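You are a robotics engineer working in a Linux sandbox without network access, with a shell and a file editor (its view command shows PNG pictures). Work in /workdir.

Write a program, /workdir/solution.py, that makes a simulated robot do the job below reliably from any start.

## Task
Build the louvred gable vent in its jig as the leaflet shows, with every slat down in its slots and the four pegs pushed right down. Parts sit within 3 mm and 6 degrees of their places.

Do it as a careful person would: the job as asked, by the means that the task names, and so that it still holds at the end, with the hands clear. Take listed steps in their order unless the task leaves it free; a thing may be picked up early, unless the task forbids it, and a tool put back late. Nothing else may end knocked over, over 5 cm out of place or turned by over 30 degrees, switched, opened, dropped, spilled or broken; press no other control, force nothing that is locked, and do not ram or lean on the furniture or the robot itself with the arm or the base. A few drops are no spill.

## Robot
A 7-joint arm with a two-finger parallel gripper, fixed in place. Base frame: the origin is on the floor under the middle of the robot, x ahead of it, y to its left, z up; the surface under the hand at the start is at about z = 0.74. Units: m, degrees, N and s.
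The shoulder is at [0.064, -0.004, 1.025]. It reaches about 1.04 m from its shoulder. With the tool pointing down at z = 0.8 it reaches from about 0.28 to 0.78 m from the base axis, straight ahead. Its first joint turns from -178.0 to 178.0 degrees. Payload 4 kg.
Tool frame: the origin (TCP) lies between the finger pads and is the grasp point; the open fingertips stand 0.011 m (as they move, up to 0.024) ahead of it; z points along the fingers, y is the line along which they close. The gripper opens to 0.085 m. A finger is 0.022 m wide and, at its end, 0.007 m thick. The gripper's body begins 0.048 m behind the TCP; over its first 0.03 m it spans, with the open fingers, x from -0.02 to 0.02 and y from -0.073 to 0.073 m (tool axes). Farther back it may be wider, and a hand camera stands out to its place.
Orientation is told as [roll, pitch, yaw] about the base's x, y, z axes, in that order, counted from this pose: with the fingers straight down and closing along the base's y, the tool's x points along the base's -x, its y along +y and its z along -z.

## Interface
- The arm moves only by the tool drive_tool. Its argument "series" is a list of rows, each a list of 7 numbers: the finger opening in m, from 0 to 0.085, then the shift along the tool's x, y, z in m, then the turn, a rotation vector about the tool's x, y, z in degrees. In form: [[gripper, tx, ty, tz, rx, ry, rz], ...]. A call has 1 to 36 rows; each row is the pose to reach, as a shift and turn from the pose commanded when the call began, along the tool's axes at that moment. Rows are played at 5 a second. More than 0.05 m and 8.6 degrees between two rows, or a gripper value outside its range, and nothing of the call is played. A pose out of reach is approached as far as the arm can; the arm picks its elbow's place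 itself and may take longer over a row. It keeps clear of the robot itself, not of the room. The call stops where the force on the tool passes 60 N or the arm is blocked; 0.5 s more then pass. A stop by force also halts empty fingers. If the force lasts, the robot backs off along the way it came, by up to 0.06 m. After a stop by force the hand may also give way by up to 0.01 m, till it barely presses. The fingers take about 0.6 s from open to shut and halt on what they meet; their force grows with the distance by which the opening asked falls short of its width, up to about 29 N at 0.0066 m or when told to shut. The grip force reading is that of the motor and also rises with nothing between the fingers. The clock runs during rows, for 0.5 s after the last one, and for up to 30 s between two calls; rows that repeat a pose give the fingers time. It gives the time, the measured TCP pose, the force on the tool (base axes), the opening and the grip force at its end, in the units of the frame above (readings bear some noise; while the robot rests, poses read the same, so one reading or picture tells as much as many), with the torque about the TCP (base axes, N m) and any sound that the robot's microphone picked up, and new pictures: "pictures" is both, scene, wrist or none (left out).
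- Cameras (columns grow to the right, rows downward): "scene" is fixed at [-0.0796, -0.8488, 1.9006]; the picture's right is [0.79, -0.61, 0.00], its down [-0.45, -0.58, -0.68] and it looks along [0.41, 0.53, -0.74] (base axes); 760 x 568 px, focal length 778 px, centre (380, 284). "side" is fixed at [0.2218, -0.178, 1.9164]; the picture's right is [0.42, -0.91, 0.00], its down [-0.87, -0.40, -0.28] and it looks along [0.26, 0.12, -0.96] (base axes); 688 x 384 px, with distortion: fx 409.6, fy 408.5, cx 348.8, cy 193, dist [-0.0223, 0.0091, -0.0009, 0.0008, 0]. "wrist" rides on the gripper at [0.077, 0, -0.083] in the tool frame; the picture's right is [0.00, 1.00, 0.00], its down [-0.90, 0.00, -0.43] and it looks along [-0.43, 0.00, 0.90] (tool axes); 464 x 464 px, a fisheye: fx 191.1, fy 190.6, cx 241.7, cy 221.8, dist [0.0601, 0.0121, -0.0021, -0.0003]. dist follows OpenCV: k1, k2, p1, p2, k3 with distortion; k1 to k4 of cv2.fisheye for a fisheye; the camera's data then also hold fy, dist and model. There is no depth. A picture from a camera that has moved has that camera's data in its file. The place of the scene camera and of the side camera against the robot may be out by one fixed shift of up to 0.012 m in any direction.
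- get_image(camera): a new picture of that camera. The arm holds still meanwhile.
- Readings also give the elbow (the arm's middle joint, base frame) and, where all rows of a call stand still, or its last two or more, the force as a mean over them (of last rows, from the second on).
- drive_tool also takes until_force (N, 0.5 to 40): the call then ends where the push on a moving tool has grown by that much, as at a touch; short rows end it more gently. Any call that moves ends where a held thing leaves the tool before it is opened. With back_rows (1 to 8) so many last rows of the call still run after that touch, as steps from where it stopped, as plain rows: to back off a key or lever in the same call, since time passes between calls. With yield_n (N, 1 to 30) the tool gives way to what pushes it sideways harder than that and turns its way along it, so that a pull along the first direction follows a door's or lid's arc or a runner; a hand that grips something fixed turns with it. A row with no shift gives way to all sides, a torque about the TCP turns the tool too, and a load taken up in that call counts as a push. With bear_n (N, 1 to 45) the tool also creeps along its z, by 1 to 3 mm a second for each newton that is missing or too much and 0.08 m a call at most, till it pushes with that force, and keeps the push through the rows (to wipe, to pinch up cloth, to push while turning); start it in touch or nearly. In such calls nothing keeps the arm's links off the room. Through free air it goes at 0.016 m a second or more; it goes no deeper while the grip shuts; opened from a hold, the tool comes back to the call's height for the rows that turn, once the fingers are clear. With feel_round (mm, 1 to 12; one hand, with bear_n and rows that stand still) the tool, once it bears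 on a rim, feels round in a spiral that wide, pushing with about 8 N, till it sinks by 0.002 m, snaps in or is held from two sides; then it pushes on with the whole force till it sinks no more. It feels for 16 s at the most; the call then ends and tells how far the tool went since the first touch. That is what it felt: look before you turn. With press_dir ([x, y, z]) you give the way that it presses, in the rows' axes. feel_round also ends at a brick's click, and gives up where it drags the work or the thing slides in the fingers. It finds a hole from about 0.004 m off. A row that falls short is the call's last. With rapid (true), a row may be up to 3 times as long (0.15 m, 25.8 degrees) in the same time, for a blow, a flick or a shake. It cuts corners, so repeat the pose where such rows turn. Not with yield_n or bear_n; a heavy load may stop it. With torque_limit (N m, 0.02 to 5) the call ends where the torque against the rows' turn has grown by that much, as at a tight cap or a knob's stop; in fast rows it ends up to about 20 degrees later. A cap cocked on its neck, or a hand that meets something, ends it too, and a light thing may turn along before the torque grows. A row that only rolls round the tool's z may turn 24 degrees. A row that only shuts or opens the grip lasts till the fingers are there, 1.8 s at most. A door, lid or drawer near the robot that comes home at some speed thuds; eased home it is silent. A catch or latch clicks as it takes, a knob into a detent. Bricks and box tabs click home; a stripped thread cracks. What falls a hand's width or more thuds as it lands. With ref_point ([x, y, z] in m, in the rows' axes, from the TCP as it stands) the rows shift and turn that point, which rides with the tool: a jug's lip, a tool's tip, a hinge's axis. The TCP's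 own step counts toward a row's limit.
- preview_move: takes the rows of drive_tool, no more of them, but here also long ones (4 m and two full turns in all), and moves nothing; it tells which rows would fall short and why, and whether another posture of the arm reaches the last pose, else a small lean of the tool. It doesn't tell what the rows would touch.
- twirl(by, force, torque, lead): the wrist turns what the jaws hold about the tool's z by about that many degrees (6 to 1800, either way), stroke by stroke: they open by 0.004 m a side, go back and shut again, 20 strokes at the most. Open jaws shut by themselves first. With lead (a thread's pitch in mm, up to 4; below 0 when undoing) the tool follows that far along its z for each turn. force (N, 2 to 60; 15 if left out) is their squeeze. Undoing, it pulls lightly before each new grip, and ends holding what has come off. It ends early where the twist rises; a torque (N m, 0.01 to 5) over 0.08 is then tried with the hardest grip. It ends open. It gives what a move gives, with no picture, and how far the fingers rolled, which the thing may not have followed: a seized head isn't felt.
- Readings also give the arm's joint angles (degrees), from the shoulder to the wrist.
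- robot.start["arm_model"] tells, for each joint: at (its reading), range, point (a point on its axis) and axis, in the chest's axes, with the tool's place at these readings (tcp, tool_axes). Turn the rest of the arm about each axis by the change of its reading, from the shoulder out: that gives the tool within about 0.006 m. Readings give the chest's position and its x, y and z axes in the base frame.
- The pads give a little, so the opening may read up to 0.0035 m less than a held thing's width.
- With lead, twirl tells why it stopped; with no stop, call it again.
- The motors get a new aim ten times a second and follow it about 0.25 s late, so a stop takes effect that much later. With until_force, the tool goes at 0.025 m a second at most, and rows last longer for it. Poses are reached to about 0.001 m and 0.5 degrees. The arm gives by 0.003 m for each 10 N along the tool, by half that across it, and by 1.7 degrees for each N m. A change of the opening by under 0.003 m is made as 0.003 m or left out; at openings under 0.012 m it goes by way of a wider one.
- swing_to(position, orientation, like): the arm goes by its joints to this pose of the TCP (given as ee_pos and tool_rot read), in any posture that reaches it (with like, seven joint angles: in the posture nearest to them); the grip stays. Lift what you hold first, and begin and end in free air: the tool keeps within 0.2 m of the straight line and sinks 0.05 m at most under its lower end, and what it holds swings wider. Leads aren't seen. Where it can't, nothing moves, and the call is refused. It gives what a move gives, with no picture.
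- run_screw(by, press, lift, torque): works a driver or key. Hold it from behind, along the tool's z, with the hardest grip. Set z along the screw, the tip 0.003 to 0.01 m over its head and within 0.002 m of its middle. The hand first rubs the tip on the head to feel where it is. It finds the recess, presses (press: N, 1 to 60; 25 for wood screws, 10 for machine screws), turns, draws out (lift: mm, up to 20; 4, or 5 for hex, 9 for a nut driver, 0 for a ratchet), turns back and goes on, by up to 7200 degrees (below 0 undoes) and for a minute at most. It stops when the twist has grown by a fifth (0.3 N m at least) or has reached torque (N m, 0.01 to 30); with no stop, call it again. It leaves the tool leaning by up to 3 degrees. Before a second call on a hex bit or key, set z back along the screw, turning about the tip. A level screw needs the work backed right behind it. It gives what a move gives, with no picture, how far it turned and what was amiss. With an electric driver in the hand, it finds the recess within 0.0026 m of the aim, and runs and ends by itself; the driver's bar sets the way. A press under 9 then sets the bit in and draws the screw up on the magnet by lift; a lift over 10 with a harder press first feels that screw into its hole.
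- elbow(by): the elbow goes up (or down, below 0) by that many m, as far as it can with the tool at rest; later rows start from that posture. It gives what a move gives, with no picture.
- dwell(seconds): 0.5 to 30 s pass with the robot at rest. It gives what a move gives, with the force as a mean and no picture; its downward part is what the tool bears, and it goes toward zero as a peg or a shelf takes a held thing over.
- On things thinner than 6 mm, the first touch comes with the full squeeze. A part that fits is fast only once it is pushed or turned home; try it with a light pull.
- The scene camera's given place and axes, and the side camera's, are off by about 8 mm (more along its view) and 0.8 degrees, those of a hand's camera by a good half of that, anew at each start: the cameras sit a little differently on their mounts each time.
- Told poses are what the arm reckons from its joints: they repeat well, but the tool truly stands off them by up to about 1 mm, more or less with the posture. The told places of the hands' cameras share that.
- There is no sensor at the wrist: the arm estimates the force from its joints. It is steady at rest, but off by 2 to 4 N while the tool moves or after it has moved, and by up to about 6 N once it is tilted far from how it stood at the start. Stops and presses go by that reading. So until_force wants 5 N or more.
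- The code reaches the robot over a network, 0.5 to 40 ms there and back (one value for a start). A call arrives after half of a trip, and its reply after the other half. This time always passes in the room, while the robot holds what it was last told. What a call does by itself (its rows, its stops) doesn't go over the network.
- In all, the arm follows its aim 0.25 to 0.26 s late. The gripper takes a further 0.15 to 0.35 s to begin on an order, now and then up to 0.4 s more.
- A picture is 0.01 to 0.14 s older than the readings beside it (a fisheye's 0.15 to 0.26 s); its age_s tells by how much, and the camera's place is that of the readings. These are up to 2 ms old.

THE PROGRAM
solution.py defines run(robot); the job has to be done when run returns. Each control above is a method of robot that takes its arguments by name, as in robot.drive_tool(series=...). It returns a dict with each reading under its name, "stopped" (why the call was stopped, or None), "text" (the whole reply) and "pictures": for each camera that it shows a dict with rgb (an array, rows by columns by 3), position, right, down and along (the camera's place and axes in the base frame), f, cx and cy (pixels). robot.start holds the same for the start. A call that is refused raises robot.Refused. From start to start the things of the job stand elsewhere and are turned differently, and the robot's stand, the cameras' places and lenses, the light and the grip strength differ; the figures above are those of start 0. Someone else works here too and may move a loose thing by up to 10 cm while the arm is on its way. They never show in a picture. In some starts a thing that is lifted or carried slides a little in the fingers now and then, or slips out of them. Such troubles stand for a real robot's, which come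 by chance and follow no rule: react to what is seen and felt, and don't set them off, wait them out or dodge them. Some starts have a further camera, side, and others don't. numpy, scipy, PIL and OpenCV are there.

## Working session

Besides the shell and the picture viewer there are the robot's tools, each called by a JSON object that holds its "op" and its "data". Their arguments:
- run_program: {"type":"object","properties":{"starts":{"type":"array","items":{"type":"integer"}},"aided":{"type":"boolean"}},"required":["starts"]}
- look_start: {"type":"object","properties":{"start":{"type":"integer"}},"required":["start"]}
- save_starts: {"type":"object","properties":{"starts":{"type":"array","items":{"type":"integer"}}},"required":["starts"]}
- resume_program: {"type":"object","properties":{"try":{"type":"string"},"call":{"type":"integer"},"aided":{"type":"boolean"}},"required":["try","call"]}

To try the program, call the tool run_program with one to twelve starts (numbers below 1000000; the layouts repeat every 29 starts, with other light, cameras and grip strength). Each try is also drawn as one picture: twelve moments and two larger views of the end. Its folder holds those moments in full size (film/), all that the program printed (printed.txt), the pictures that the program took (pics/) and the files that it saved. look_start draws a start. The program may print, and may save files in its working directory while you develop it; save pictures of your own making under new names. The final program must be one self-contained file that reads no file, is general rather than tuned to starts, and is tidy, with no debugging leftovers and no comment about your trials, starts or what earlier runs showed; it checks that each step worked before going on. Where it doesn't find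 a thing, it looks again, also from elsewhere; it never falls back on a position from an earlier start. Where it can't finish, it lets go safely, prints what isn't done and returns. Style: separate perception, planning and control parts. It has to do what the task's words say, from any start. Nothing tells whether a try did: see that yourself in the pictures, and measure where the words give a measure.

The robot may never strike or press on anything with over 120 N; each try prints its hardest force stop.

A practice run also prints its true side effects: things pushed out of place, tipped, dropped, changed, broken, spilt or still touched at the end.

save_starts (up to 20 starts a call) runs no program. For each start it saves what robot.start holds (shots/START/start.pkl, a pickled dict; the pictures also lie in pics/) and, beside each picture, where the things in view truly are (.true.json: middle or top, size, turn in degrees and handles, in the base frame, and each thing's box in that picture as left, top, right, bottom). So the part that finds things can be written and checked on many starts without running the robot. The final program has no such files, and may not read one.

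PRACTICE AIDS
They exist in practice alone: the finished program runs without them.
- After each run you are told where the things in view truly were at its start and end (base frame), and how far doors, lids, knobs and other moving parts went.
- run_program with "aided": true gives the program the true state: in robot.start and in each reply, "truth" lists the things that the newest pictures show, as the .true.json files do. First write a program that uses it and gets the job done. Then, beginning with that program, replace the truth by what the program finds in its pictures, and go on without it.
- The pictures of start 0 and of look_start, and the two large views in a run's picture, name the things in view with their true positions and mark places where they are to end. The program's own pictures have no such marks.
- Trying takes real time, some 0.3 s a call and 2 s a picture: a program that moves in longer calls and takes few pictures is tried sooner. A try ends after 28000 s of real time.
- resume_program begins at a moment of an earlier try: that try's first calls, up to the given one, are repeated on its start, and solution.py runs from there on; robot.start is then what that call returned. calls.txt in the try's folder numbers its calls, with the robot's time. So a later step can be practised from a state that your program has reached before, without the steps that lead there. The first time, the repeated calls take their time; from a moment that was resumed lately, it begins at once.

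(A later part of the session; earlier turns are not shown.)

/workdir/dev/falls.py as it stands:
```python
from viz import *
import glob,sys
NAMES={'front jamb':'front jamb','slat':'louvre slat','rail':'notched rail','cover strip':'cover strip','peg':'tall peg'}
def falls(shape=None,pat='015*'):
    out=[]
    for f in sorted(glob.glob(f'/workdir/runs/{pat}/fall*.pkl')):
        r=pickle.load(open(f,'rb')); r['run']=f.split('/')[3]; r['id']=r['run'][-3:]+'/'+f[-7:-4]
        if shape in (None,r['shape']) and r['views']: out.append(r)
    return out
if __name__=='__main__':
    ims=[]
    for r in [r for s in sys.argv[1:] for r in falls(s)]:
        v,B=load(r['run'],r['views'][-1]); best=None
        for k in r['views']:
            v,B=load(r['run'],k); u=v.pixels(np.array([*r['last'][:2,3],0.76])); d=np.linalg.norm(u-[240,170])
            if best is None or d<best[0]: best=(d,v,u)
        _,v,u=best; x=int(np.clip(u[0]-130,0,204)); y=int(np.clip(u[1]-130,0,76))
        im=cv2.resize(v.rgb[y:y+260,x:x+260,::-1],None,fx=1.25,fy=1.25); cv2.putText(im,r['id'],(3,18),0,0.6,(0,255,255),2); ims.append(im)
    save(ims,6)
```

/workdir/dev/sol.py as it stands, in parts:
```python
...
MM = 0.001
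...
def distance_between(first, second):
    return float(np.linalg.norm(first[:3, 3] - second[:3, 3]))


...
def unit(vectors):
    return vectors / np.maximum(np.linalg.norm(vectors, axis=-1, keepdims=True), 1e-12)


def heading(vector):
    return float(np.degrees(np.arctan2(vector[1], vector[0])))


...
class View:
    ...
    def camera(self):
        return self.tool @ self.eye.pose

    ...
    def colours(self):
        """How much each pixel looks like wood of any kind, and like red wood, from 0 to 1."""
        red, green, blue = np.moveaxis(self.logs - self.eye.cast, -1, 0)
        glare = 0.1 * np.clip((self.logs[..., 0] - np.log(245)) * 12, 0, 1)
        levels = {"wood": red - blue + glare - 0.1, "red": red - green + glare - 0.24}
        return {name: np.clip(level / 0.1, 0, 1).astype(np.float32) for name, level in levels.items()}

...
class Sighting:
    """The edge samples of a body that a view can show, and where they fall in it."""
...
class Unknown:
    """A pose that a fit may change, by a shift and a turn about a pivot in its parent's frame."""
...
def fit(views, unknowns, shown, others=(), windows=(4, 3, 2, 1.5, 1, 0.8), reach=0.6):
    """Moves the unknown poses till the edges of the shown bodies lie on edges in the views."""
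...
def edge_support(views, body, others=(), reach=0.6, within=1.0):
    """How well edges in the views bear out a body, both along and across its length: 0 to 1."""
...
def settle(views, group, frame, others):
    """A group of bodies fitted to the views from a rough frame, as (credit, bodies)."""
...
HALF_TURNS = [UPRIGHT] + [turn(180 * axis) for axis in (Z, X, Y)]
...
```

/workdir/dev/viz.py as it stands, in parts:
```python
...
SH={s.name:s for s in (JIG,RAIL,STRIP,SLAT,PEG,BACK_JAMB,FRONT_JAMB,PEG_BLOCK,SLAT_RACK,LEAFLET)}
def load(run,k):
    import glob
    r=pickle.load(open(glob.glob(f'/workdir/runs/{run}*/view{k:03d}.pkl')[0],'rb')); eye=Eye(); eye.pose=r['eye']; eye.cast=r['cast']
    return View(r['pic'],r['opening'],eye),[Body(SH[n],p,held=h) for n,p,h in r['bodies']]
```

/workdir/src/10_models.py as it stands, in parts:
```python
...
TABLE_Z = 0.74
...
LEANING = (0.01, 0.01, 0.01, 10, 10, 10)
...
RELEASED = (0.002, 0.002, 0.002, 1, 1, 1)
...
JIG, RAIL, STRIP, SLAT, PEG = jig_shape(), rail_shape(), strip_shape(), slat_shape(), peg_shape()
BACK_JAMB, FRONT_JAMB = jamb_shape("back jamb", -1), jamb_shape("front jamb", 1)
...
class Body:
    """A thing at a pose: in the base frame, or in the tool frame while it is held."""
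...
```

View /workdir/v/b.png

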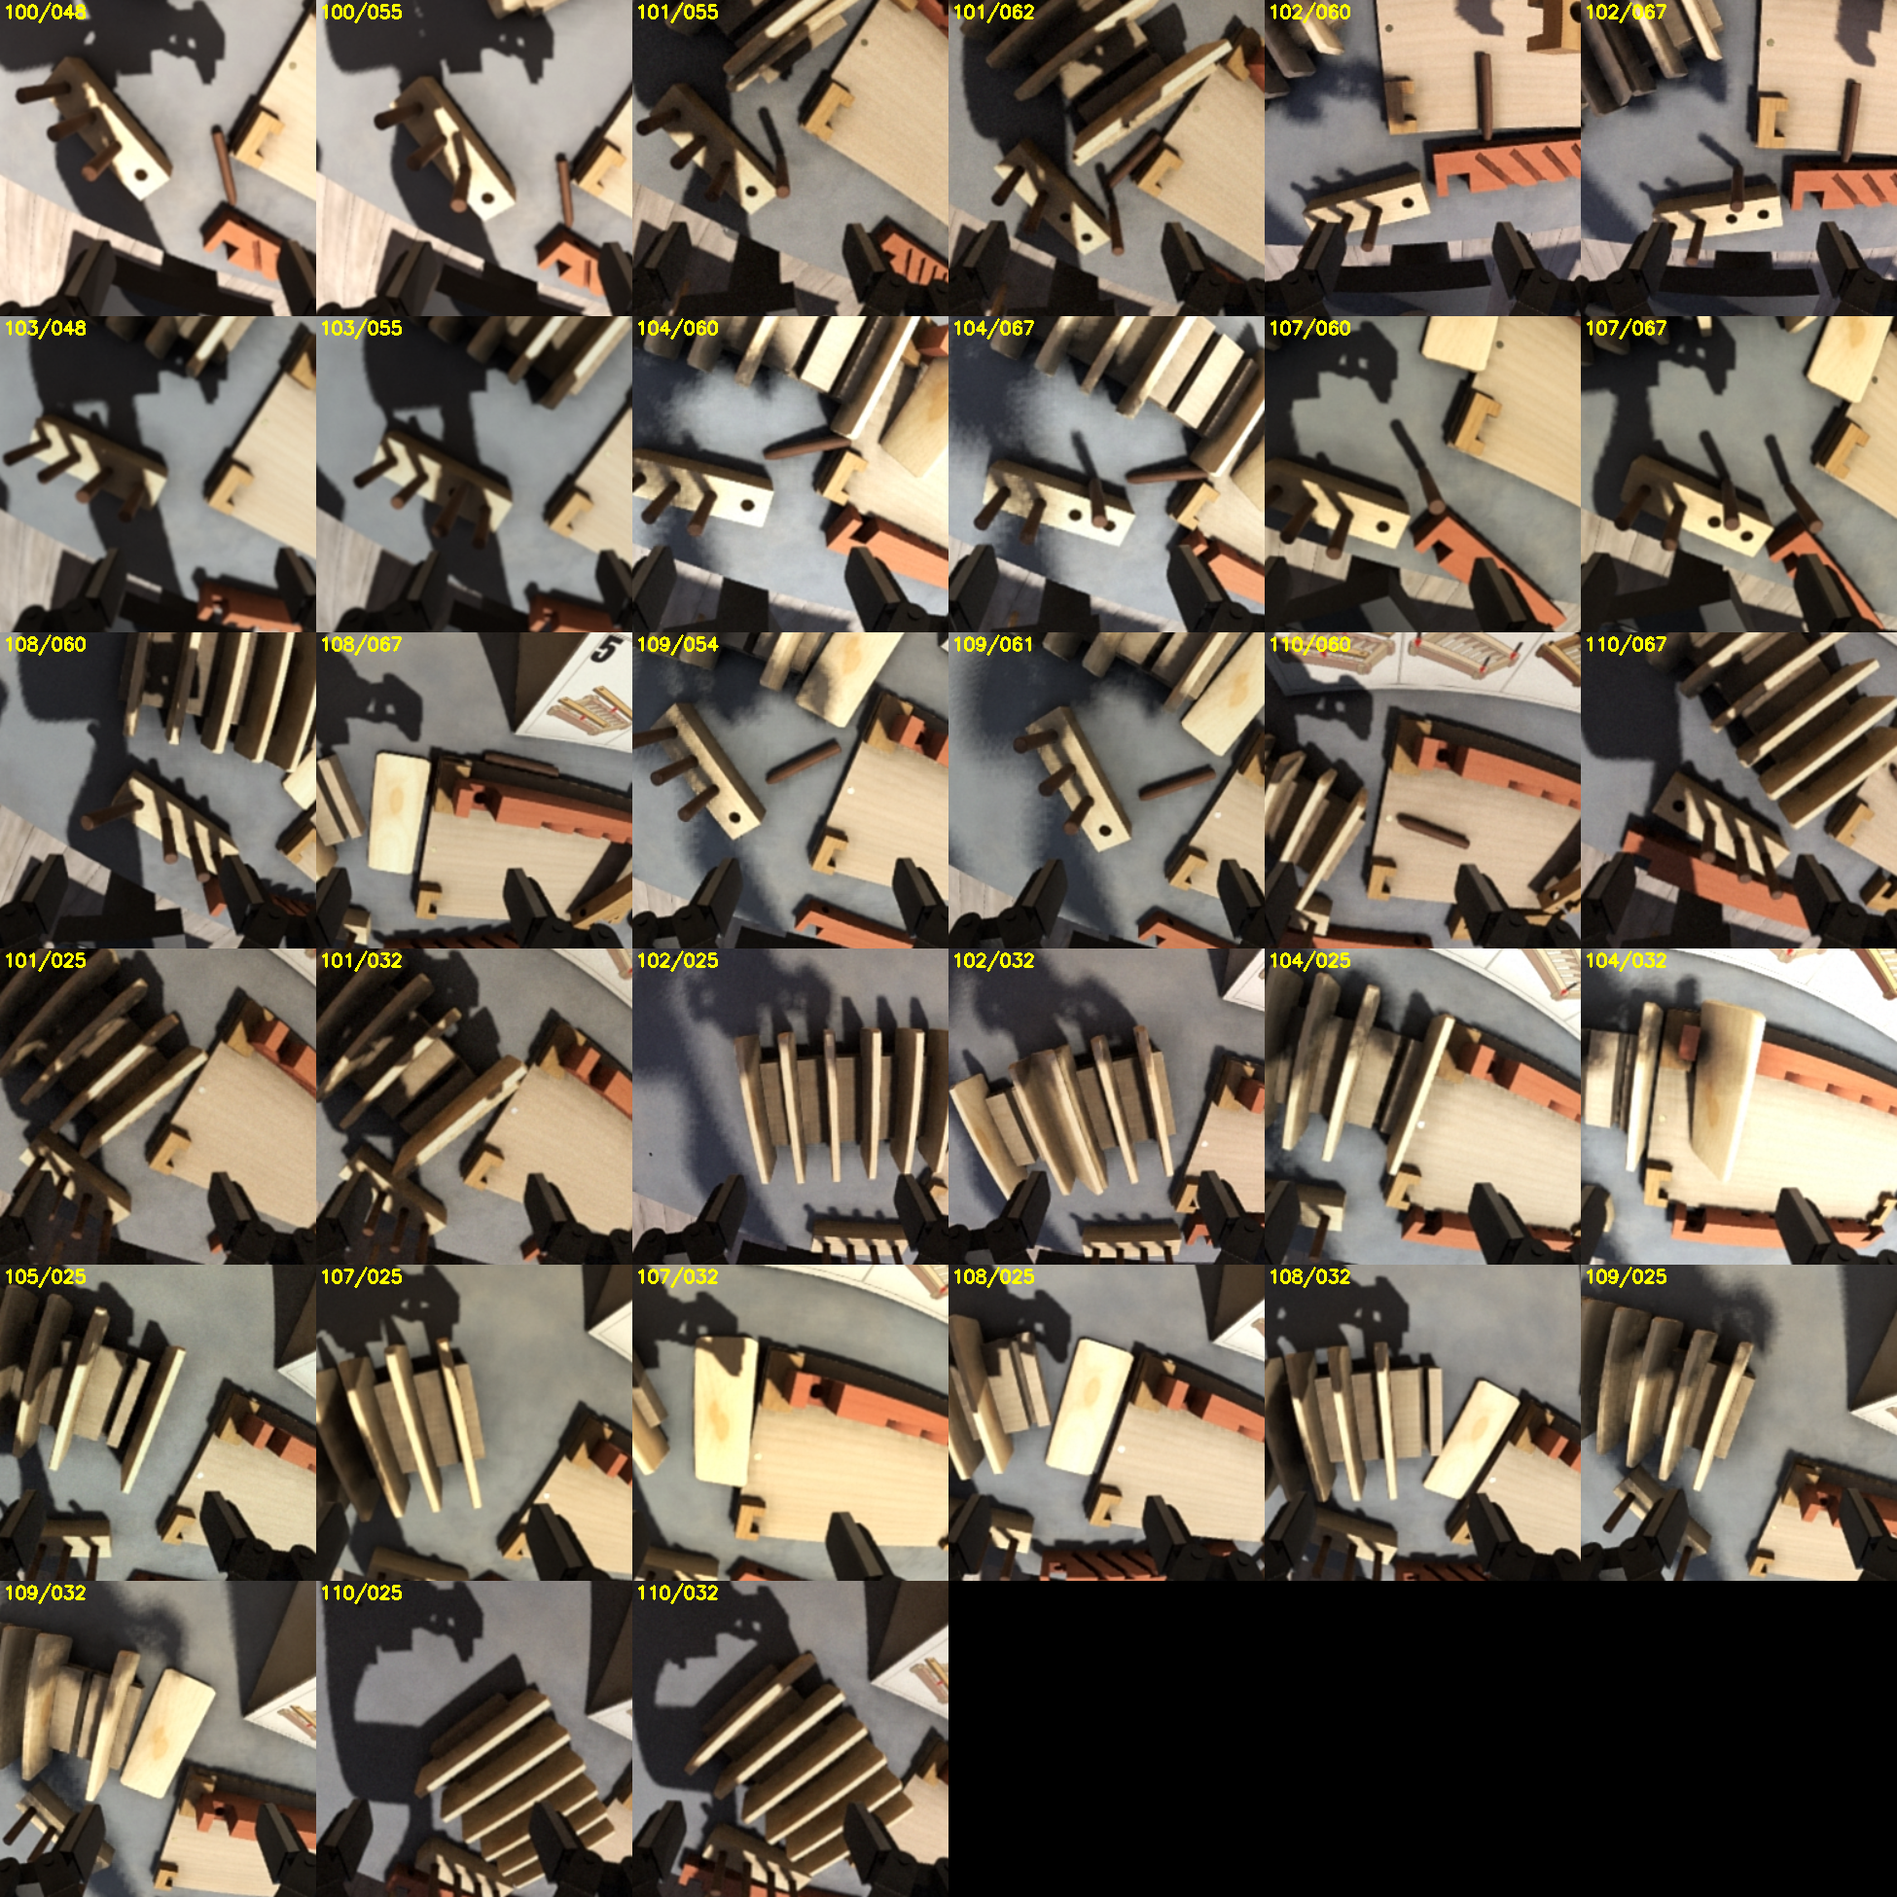

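View /workdir/v/a.png

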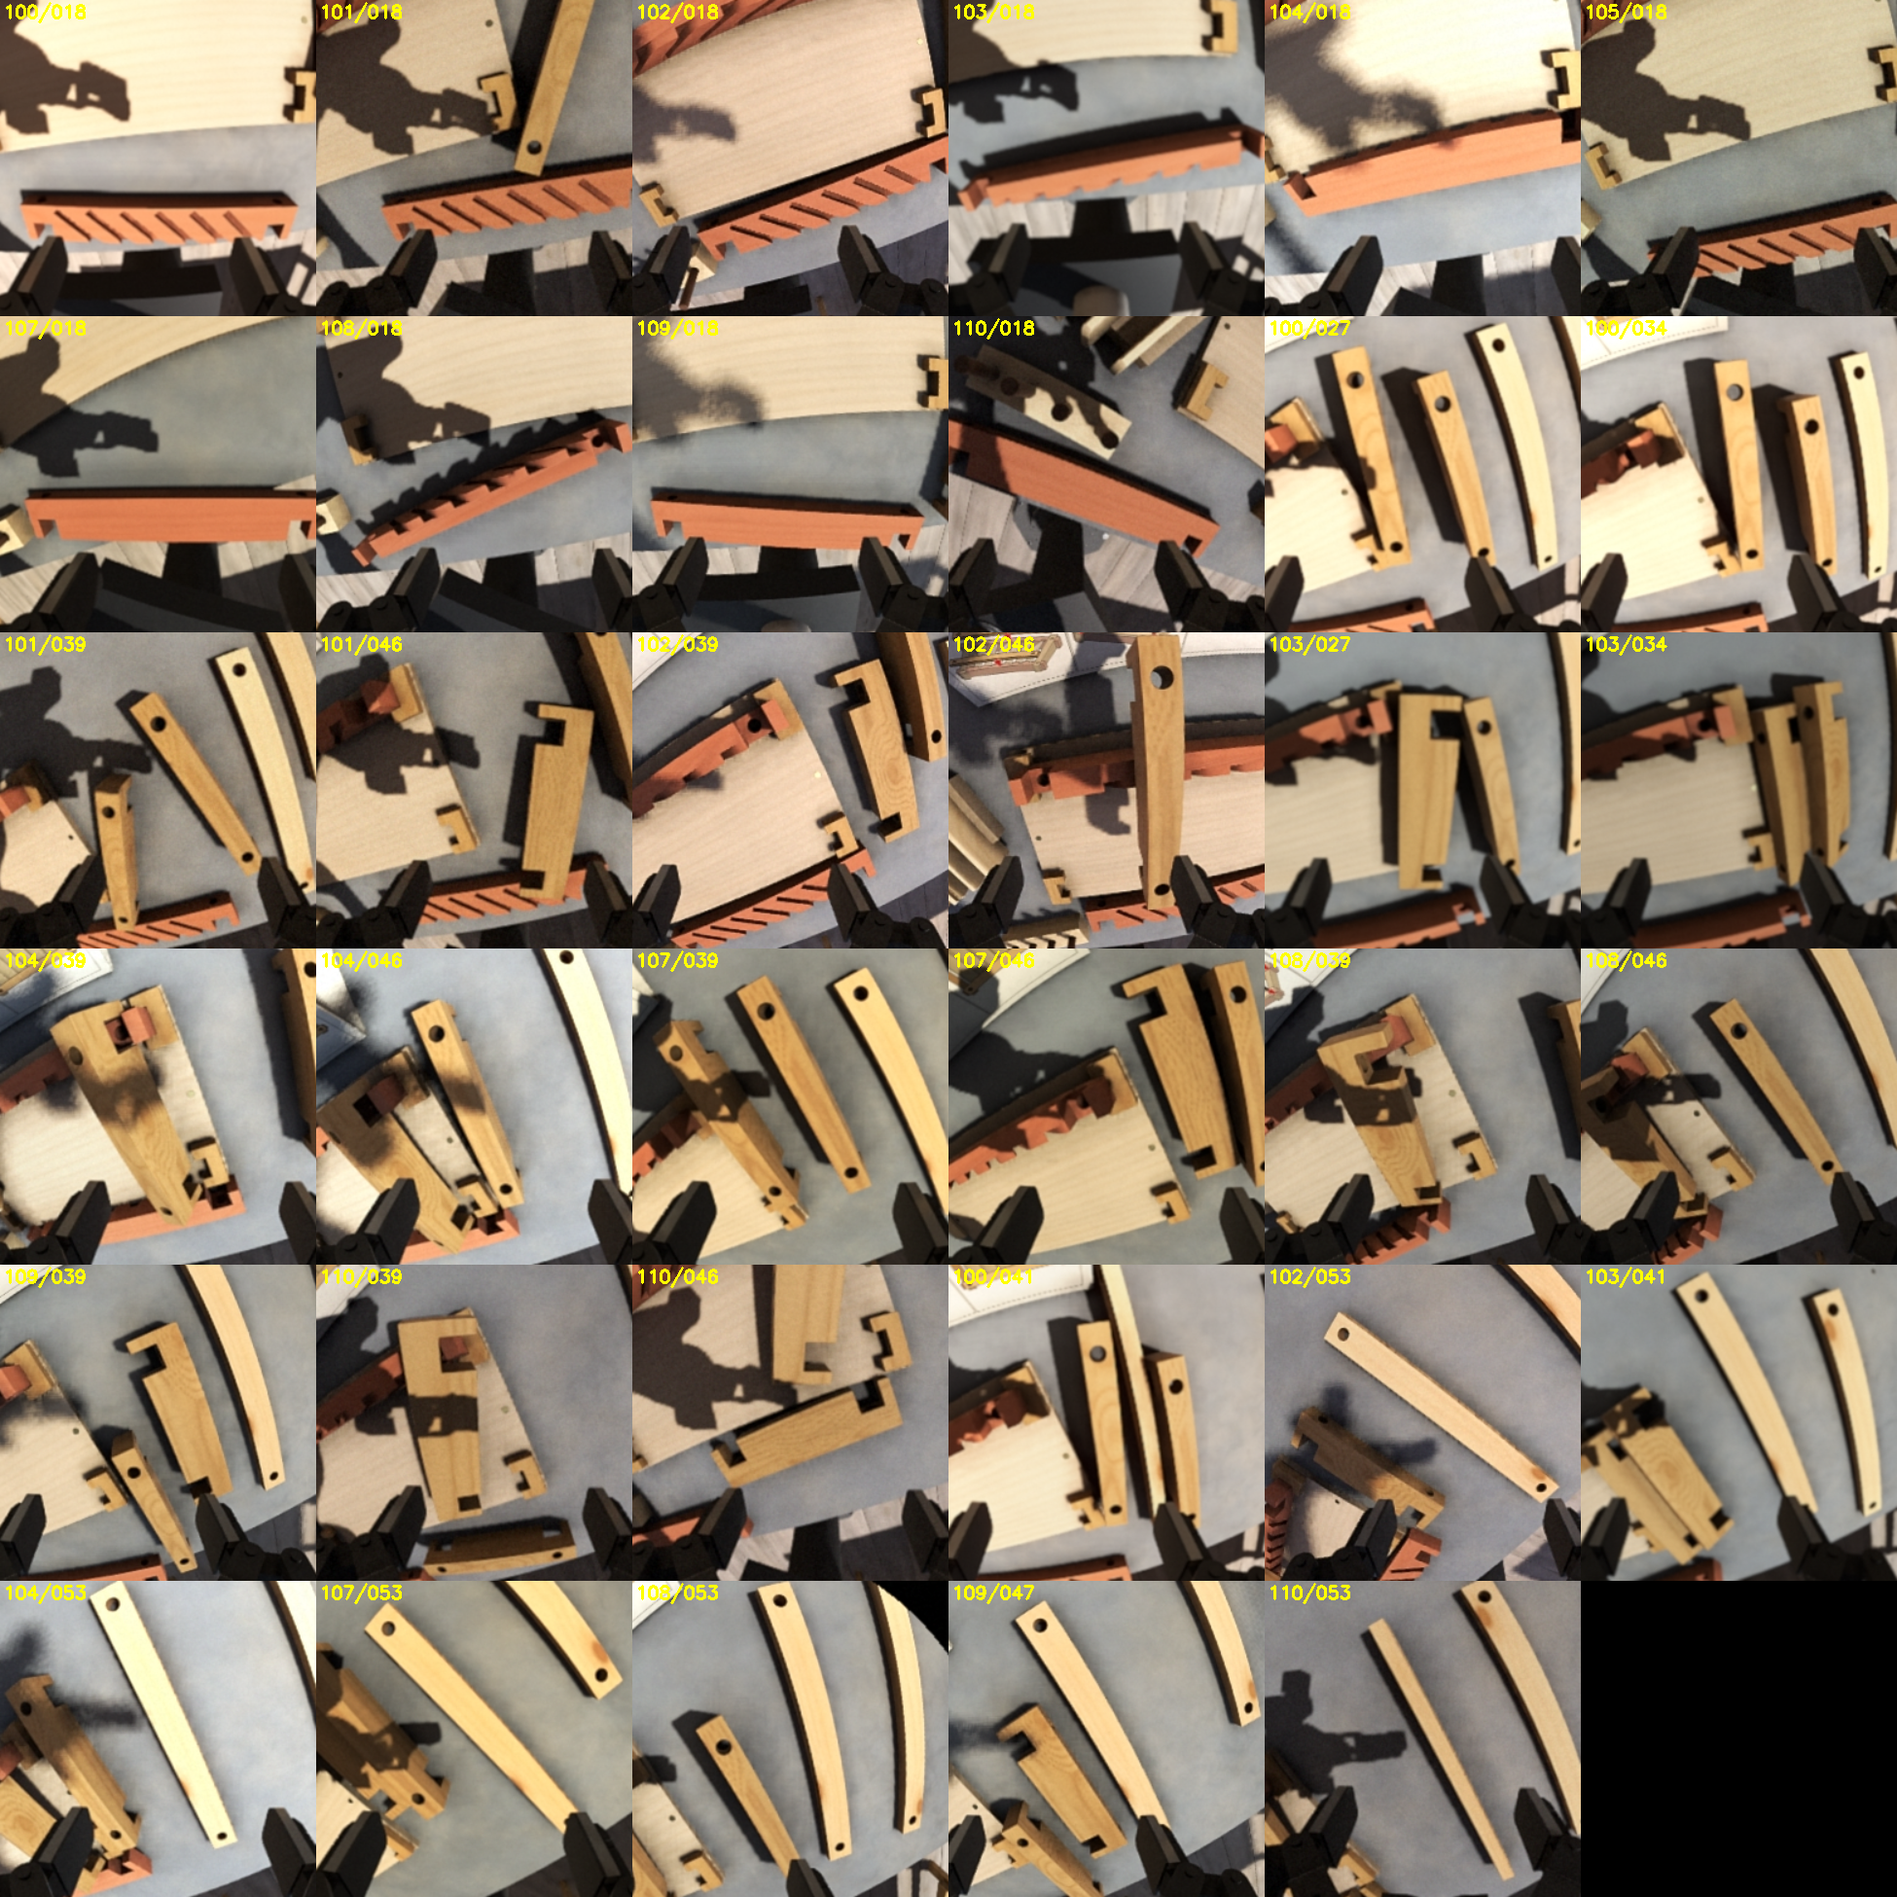

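```bash
cd /workdir/dev; sed -n 222,236p ../src/10_models.py; cat > t32.py <<'E'
from falls import *
import time
from multiprocessing import Pool
class EdgeField:
    """How far each pixel of a view is from an edge that no known body accounts for, by direction."""
    def __init__(self, view, known):
        smooth = cv2.GaussianBlur(view.rgb, (0, 0), 0.8)
        dx, dy = (cv2.Sobel(smooth, cv2.CV_32F, *order) for order in ((1, 0), (0, 1)))
        rows, columns = np.nonzero(cv2.Canny(smooth, LO, 2*LO, L2gradient=True) & view.area)
        angles = np.angle(np.sum((dx + 1j * dy) ** 2, axis=-1))[rows, columns]
        seen = [Sighting(view, body, known, 0.6) for body in known]
        pixels, normals = (np.vstack([getattr(s, key) for s in seen]) for key in ("pixels", "normals"))
        def keys(x, y, doubled): return np.column_stack([x, y, 3 * np.cos(doubled), 3 * np.sin(doubled)])
        strange = cKDTree(keys(*pixels.T, 2 * np.arctan2(normals[:, 1], normals[:, 0]))).query(keys(columns, rows, angles))[0] > 2.6
        self.view, self.distances = view, np.ones((12, *view.area.shape), np.float32)
        for k, layer in enumerate(self.distances):
            along = strange & (np.cos(angles - k * np.pi / 6) < -0.8)
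            layer[rows[along], columns[along]] = 0
            layer[:] = cv2.distanceTransform(layer.astype(np.uint8), cv2.DIST_L2, 3)
    def hits(self, shape, poses, tolerance):
        view, spins, places = self.view, poses[:, :3, :3], poses[:, :3, 3]
        eyes = np.einsum("nji,nj->ni", spins, view.camera[:3, 3] - places)
        if len(shape.lathe):
            heights = np.repeat(np.linspace(-0.04, 0.04, 6), 2)
            radii = np.interp(heights, *shape.lathe.T) * np.tile([-1, 1], 6)
            points = heights[:, None] * Z + radii[:, None] * unit(np.cross(Z, eyes))[:, None]
            front = unit(eyes * [1, 1, 0])
            tangents = np.zeros_like(points) + Z; weights = np.ones(points.shape[:2])
            ends = np.stack([0.0425 * Z - 0.0055 * front * np.sign(eyes[:, 2:]), -0.0425 * Z + 0.003 * front * np.sign(eyes[:, 2:])], 1)
            points = np.concatenate([points, ends], 1); tangents = np.concatenate([tangents, np.repeat(np.cross(Z, front)[:, None], 2, 1)], 1)
            weights = np.concatenate([weights, 2 * np.ones((len(poses), 2))], 1)
        else:
            rows = shape.marks
            points, tangents = rows[None, :, :3], rows[None, :, 3:6]
            rays = unit(eyes[:, None] - points)
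            weights = np.maximum(np.sum(rays * rows[:, 6:9], -1), np.sum(rays * rows[:, 9:12], -1)) > 0.1
            weights = weights * np.where(np.maximum(spins[:, 2] @ rows[:, 6:9].T, spins[:, 2] @ rows[:, 9:12].T) > 0.5, 1, 0.4)
        points = points @ spins.transpose(0, 2, 1) + places[:, None]
        pixels = view.pixels(points)
        steps = view.pixels(points + MM * tangents @ spins.transpose(0, 2, 1)) - pixels
        layers = np.round(np.arctan2(steps[..., 1], steps[..., 0]) * 12 / np.pi).astype(int) % 12
        x, y = np.moveaxis(np.clip(np.round(pixels).astype(int), 0, np.array(view.area.shape[::-1]) - 1), -1, 0)
        weights = weights * view.area[y, x] * np.minimum(1, np.linalg.norm(steps, axis=-1))
        return np.stack([np.sum(weights / (1 + (self.distances[layers, y, x] / tolerance) ** 2), axis=1), weights.sum(axis=1)])
def marks(shape, n=48):
    rows = shape.samples; chosen=[0]; key=np.hstack([rows[:,:3],0.02*np.abs(rows[:,3:6])]); d=np.linalg.norm(key-key[0],axis=1)
    for _ in range(n-1):
        k=int(d.argmax()); chosen.append(k); d=np.minimum(d,np.linalg.norm(key-key[k],axis=1))
    return rows[chosen]
for s in (SLAT,RAIL,STRIP,FRONT_JAMB): s.marks=marks(s)
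LO=12
def scatter(rng, shape, last, count, spread):
    peg = shape is PEG
    tilts = rng.normal(size=(count, 2)) * (rng.random((count, 1)) < 0.6)
    yaw = np.where(rng.random(count) < (1 if peg else 0.2), rng.uniform(-180, 180, count), heading(last[:3, 0]) + rng.normal(0, 14, count))
    pitch = tilts[:, 0] * 12 + (90 * (rng.random(count) < 0.85) if peg else 0)
    roll = 0 * yaw if peg else tilts[:, 1] * 25 + rng.choice([0, 90, -90], count)
    poses = np.tile(np.eye(4), (count, 1, 1))
    poses[:, :3, :3] = Rotation.from_euler("ZYX", np.column_stack([yaw, pitch, roll]), degrees=True).as_matrix()
    poses[:, :2, 3] = last[:2, 3] + rng.normal(0, spread, (count, 2))
    poses[:, 2, 3] = TABLE_Z + np.abs(poses[:, 2, :3]) @ shape.high + np.maximum(rng.normal(0, 0.035, count), 0)
    return poses
def rough_poses(views, shape, last, others, count=120000, spread=0.06):
    rng = np.random.default_rng(0)
    fields = [EdgeField(view, others) for view in views]
    def score(poses, tolerance):
        out=[]
        for batch in np.array_split(poses, 1 + len(poses) // 1000):
            found, sought = sum(field.hits(shape, batch, tolerance) for field in fields)
            out.append(found / (sought + 0.3*len(shape.marks if shape is not PEG else range(30))) * (batch[:, 2, 3] - np.abs(batch[:, 2, :3]) @ shape.high > TABLE_Z - 0.005))
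        return np.concatenate(out)
    poses = scatter(rng, shape, last, count, spread)
    poses = poses[tinted(views, shape, poses)]
    turns = np.minimum(np.degrees(1 / np.hypot(np.roll(shape.high, 1), np.roll(shape.high, 2))), 1500)
    for keep, size in ((1500, 4), (600, 3), (250, 2), (100, 1.3), (50, 1)):
        scores = score(poses, size)
        best = np.argsort(-scores)[:keep]; poses, scores = poses[best], scores[best]
        for _ in range(30):
            steps = rng.normal(size=(len(poses), 6)) * size * MM * (rng.random((len(poses), 6)) < 0.5)
            motions = np.tile(np.eye(4), (len(poses), 1, 1))
            motions[:, :3, :3] = Rotation.from_rotvec(steps[:, 3:] * turns, degrees=True).as_matrix()
            motions[:, :3, 3] = steps[:, :3] * np.where(shape.size == shape.size.max(), 3, 1)
            tried = poses @ motions; new = score(tried, size); better = new > scores
            poses[better], scores[better] = tried[better], new[better]
    distinct = []
    for k in np.argsort(-scores):
        if all(distance_between(poses[k], p) > 0.005 or abs(abs(poses[k][:3,np.argmin(shape.size) if shape is not PEG else 2] @ p[:3,np.argmin(shape.size) if shape is not PEG else 2])) < 0.97 for p,_ in distinct): distinct.append((poses[k], scores[k]))
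    return distinct[:6]
def tinted(views, shape, poses):
    axis = np.argmax(shape.size); points = poses[:, None, :3, 3] + np.array([-0.7, 0, 0.7])[:, None] * shape.high[axis] * poses[:, None, :3, axis]
    wrong = 0
    for view in views:
        level = cv2.dilate(np.maximum(view.colours[shape.colour], 1 - view.area), np.ones((5, 5), np.uint8))
        x, y = np.moveaxis(np.clip(np.round(view.pixels(points)).astype(int), 0, np.array(view.area.shape[::-1]) - 1), -1, 0)
        wrong = wrong + (1 - level[y, x]).sum(axis=1)
    return wrong < 0.4 * len(views)
def find_fallen(views, shape, last, others):
    found=[]
    for pose, s in rough_poses(views, shape, last, others):
        for spin in {SLAT: HALF_TURNS[:1], STRIP: HALF_TURNS[:1], FRONT_JAMB: HALF_TURNS}.get(shape, HALF_TURNS[::2]):
            c, b = settle(views, [Body(shape, spin, LEANING)], pose, others); found.append((c, b, s))
    return sorted(found, key=lambda r: -r[0])
def one(run):
    out=[]; extra=[]; ims=[]
    for r in falls(None,run):
        VB=[load(r['run'],k) for k in r['views']]; views=[v for v,_ in VB]; shape=SH[r['shape']]; others=[b for b in VB[0][1] if not b.held]
        # refit known things, and leave out those that have been knocked away
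        for e in list(extra):
            f=Body(e.shape,e.pose); o=[b for b in others+extra if b is not e]; fit(views,[Unknown(f,RELEASED)],[f],o,(3,2,1.5,1))
            if edge_support(views,f,o)>0.6: e.pose=f.pose
        others=others+extra; t0=time.process_time(); F=find_fallen(views,shape,r['last'],others); dt=time.process_time()-t0
        c,b,s=F[0]; b=b[0]
        T=[t for t in r['truth'] if t['name']==NAMES[r['shape']] and all(np.linalg.norm(o.centre-t['centre'])>0.006 for o in others if o.shape is shape)]
        t=min(T,key=lambda t:np.linalg.norm(b.centre-t['centre'])) if T else None
        err=np.linalg.norm(b.centre-t['centre'])*1000 if t else -1; tilt=np.degrees(np.arccos(np.clip(b.pose[2,2],-1,1)))
        second=max([x[0] for x in F if distance_between(x[1][0].pose,b.pose)>0.004 or x[1][0].pose[:3,2]@b.pose[:3,2]<0.9]+[0])
        out.append(f"{r['id']} {r['shape'][:5]:5s} c{c:.2f} 2nd {second:.2f} s{s:.2f} err {err:.1f} tilt {tilt:.0f}/{t and t.get('tilt')} {dt:.0f}s"+(' <<<<' if not 0<=err<3 else ''))
        if 0<=err<3: extra.append(b)
        r['found']=b.pose if 0<=err<3 else None; r['others']=[(o.shape.name,o.pose) for o in others]
        pickle.dump({k:r[k] for k in ('id','shape','found','others','run','views','origin')},open(f"/workdir/dev/found/{r['id'].replace('/','_')}.pkl",'wb'))
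    return out
if __name__=='__main__':
    cv2.setNumThreads(1)
    with Pool(2) as p:
        for o in p.imap(one,[f'015_start{s}' for s in (sys.argv[1:] or (100,101,102,103,104,105,107,108,109,110))]): print('\n'.join(o),flush=True)
E
mkdir -p found; time OMP_NUM_THREADS=1 python3 t32.py
```

```text
class Body:
    """A thing at a pose: in the base frame, or in the tool frame while it is held."""

    def __init__(self, shape, pose, freedom=LYING, held=False):
        self.shape, self.pose, self.freedom, self.held = shape, pose, freedom, held
        self.holder = None      # the rack or block in which it stands
        self.astray = False     # whether it has been dropped, or left short of its seat

    @property
    def centre(self):
        return self.pose[:3, 3]

    @property
100/018 front c0.89 2nd 0.53 s0.62 err 0.7 tilt 90/90 4s
100/027 rail  c0.79 2nd 0.43 s0.62 err 0.6 tilt 0/0 5s
100/034 rail  c0.77 2nd 0.42 s0.61 err 0.3 tilt 0/0 6s
100/041 cover c0.63 2nd 0.63 s0.60 err 0.8 tilt 90/90 5s
100/048 peg   c0.58 2nd 0.56 s0.49 err 1.5 tilt 93/90 2s
100/055 peg   c0.21 2nd 0.19 s0.41 err 163.0 tilt 95/7 2s <<<<
101/018 front c0.90 2nd 0.64 s0.66 err 0.6 tilt 90/90 5s
101/025 slat  c0.00 2nd 0.00 s0.53 err 0.7 tilt 1/0 6s
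101/032 slat  c0.66 2nd 0.52 s0.46 err 0.7 tilt 1/0 6s
101/039 rail  c0.92 2nd 0.60 s0.63 err 0.7 tilt 0/0 5s
101/046 rail  c0.80 2nd 0.60 s0.65 err 0.6 tilt 88/88 6s
101/055 peg   c0.70 2nd 0.59 s0.52 err 0.7 tilt 1/0 2s
101/062 peg   c0.53 2nd 0.51 s0.50 err 3.8 tilt 92/90 2s <<<<
102/018 front c0.93 2nd 0.66 s0.66 err 0.4 tilt 90/90 5s
102/025 slat  c0.00 2nd 0.00 s0.52 err 0.6 tilt 0/0 5s
102/032 slat  c0.00 2nd 0.00 s0.41 err 7.8 tilt 131/37 5s <<<<
102/039 rail  c0.91 2nd 0.68 s0.66 err 0.1 tilt 91/90 7s
102/046 rail  c0.97 2nd 0.62 s0.50 err 0.6 tilt 0/0 7s
102/053 cover c0.97 2nd 0.62 s0.71 err 0.4 tilt 0/0 4s
102/060 peg   c0.80 2nd 0.75 s0.47 err 0.6 tilt 90/90 2s
102/067 peg   c0.76 2nd 0.59 s0.56 err 0.5 tilt 0/0 2s
103/018 front c0.78 2nd 0.53 s0.55 err 0.6 tilt 0/0 4s
103/027 rail  c0.00 2nd 0.00 s0.54 err 0.5 tilt 90/90 6s
103/034 rail  c0.74 2nd 0.44 s0.57 err 0.2 tilt 55/55 7s
103/041 cover c0.92 2nd 0.00 s0.66 err 0.8 tilt 1/0 4s
103/048 peg   c0.00 2nd 0.00 s0.50 err 225.2 tilt 92/0 2s <<<<
103/055 peg   c0.50 2nd 0.36 s0.45 err 0.4 tilt 0/1 2s
104/018 front c0.89 2nd 0.65 s0.63 err 0.3 tilt 75/75 4s
104/025 slat  c0.73 2nd 0.28 s0.51 err 0.6 tilt 1/0 6s
104/032 slat  c0.74 2nd 0.00 s0.57 err 0.7 tilt 145/36 7s
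104/039 rail  c0.00 2nd 0.00 s0.44 err 6.7 tilt 13/26 7s <<<<
104/046 rail  c0.93 2nd 0.58 s0.62 err 0.2 tilt 0/0 5s
104/053 cover c0.95 2nd 0.00 s0.65 err 0.6 tilt 1/0 4s
104/060 peg   c0.75 2nd 0.68 s0.56 err 0.8 tilt 83/80 2s
104/067 peg   c0.75 2nd 0.42 s0.49 err 0.8 tilt 1/0 2s
105/018 front c0.92 2nd 0.71 s0.46 err 1.2 tilt 90/90 7s
105/025 slat  c0.76 2nd 0.56 s0.60 err 0.5 tilt 1/0 5s
107/018 front c0.92 2nd 0.61 s0.63 err 0.9 tilt 90/90 4s
107/025 slat  c0.00 2nd 0.00 s0.59 err 1.0 tilt 0/0 4s
107/032 slat  c0.88 2nd 0.00 s0.60 err 1.0 tilt 80/79 6s
107/039 rail  c0.84 2nd 0.46 s0.68 err 1.4 tilt 0/0 5s
107/046 rail  c0.80 2nd 0.54 s0.63 err 0.8 tilt 92/90 5s
107/053 cover c0.96 2nd 0.00 s0.70 err 1.4 tilt 179/0 4s
107/060 peg   c0.70 2nd 0.52 s0.61 err 1.1 tilt 1/0 2s
107/067 peg   c0.70 2nd 0.39 s0.50 err 0.6 tilt 0/0 2s
108/018 front c0.87 2nd 0.63 s0.63 err 0.2 tilt 0/0 5s
108/025 slat  c0.83 2nd 0.00 s0.72 err 0.8 tilt 90/90 6s
108/032 slat  c0.00 2nd 0.00 s0.60 err 0.6 tilt 1/0 5s
108/039 rail  c0.90 2nd 0.68 s0.56 err 0.8 tilt 89/90 6s
108/046 rail  c0.95 2nd 0.57 s0.49 err 0.7 tilt 0/0 5s
108/053 cover c0.96 2nd 0.55 s0.72 err 0.4 tilt 1/0 4s
108/060 peg   c0.32 2nd 0.24 s0.35 err 178.1 tilt 82/29 2s <<<<
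108/067 peg   c0.42 2nd 0.40 s0.48 err 153.7 tilt 85/90 2s <<<<
109/018 front c0.93 2nd 0.66 s0.62 err 1.3 tilt 90/90 5s
109/025 slat  c0.00 2nd 0.00 s0.55 err 1.1 tilt 1/0 4s
109/032 slat  c0.90 2nd 0.00 s0.76 err 1.6 tilt 90/90 4s
109/039 rail  c0.93 2nd 0.65 s0.70 err 1.0 tilt 90/90 4s
109/047 cover c0.95 2nd 0.00 s0.69 err 0.8 tilt 1/0 4s
109/054 peg   c0.72 2nd 0.68 s0.53 err 1.2 tilt 87/90 2s
109/061 peg   c0.00 2nd 0.00 s0.51 err 1.2 tilt 1/1 2s
110/018 front c0.90 2nd 0.65 s0.61 err 0.4 tilt 90/90 4s
110/025 slat  c0.00 2nd 0.00 s0.62 err 0.9 tilt 179/0 5s
110/032 slat  c0.00 2nd 0.00 s0.59 err 0.6 tilt 1/0 5s
110/039 rail  c0.93 2nd 0.00 s0.49 err 1.0 tilt 73/74 6s
110/046 rail  c0.87 2nd 0.61 s0.61 err 0.4 tilt 90/90 6s
110/053 cover c0.88 2nd 0.58 s0.76 err 0.9 tilt 90/90 4s
110/060 peg   c0.68 2nd 0.58 s0.54 err 0.7 tilt 90/90 2s
110/067 peg   c0.40 2nd 0.40 s0.36 err 226.6 tilt 78/0 2s <<<<
real	2m50.949s
user	5m3.803s
sys	0m1.215s
```

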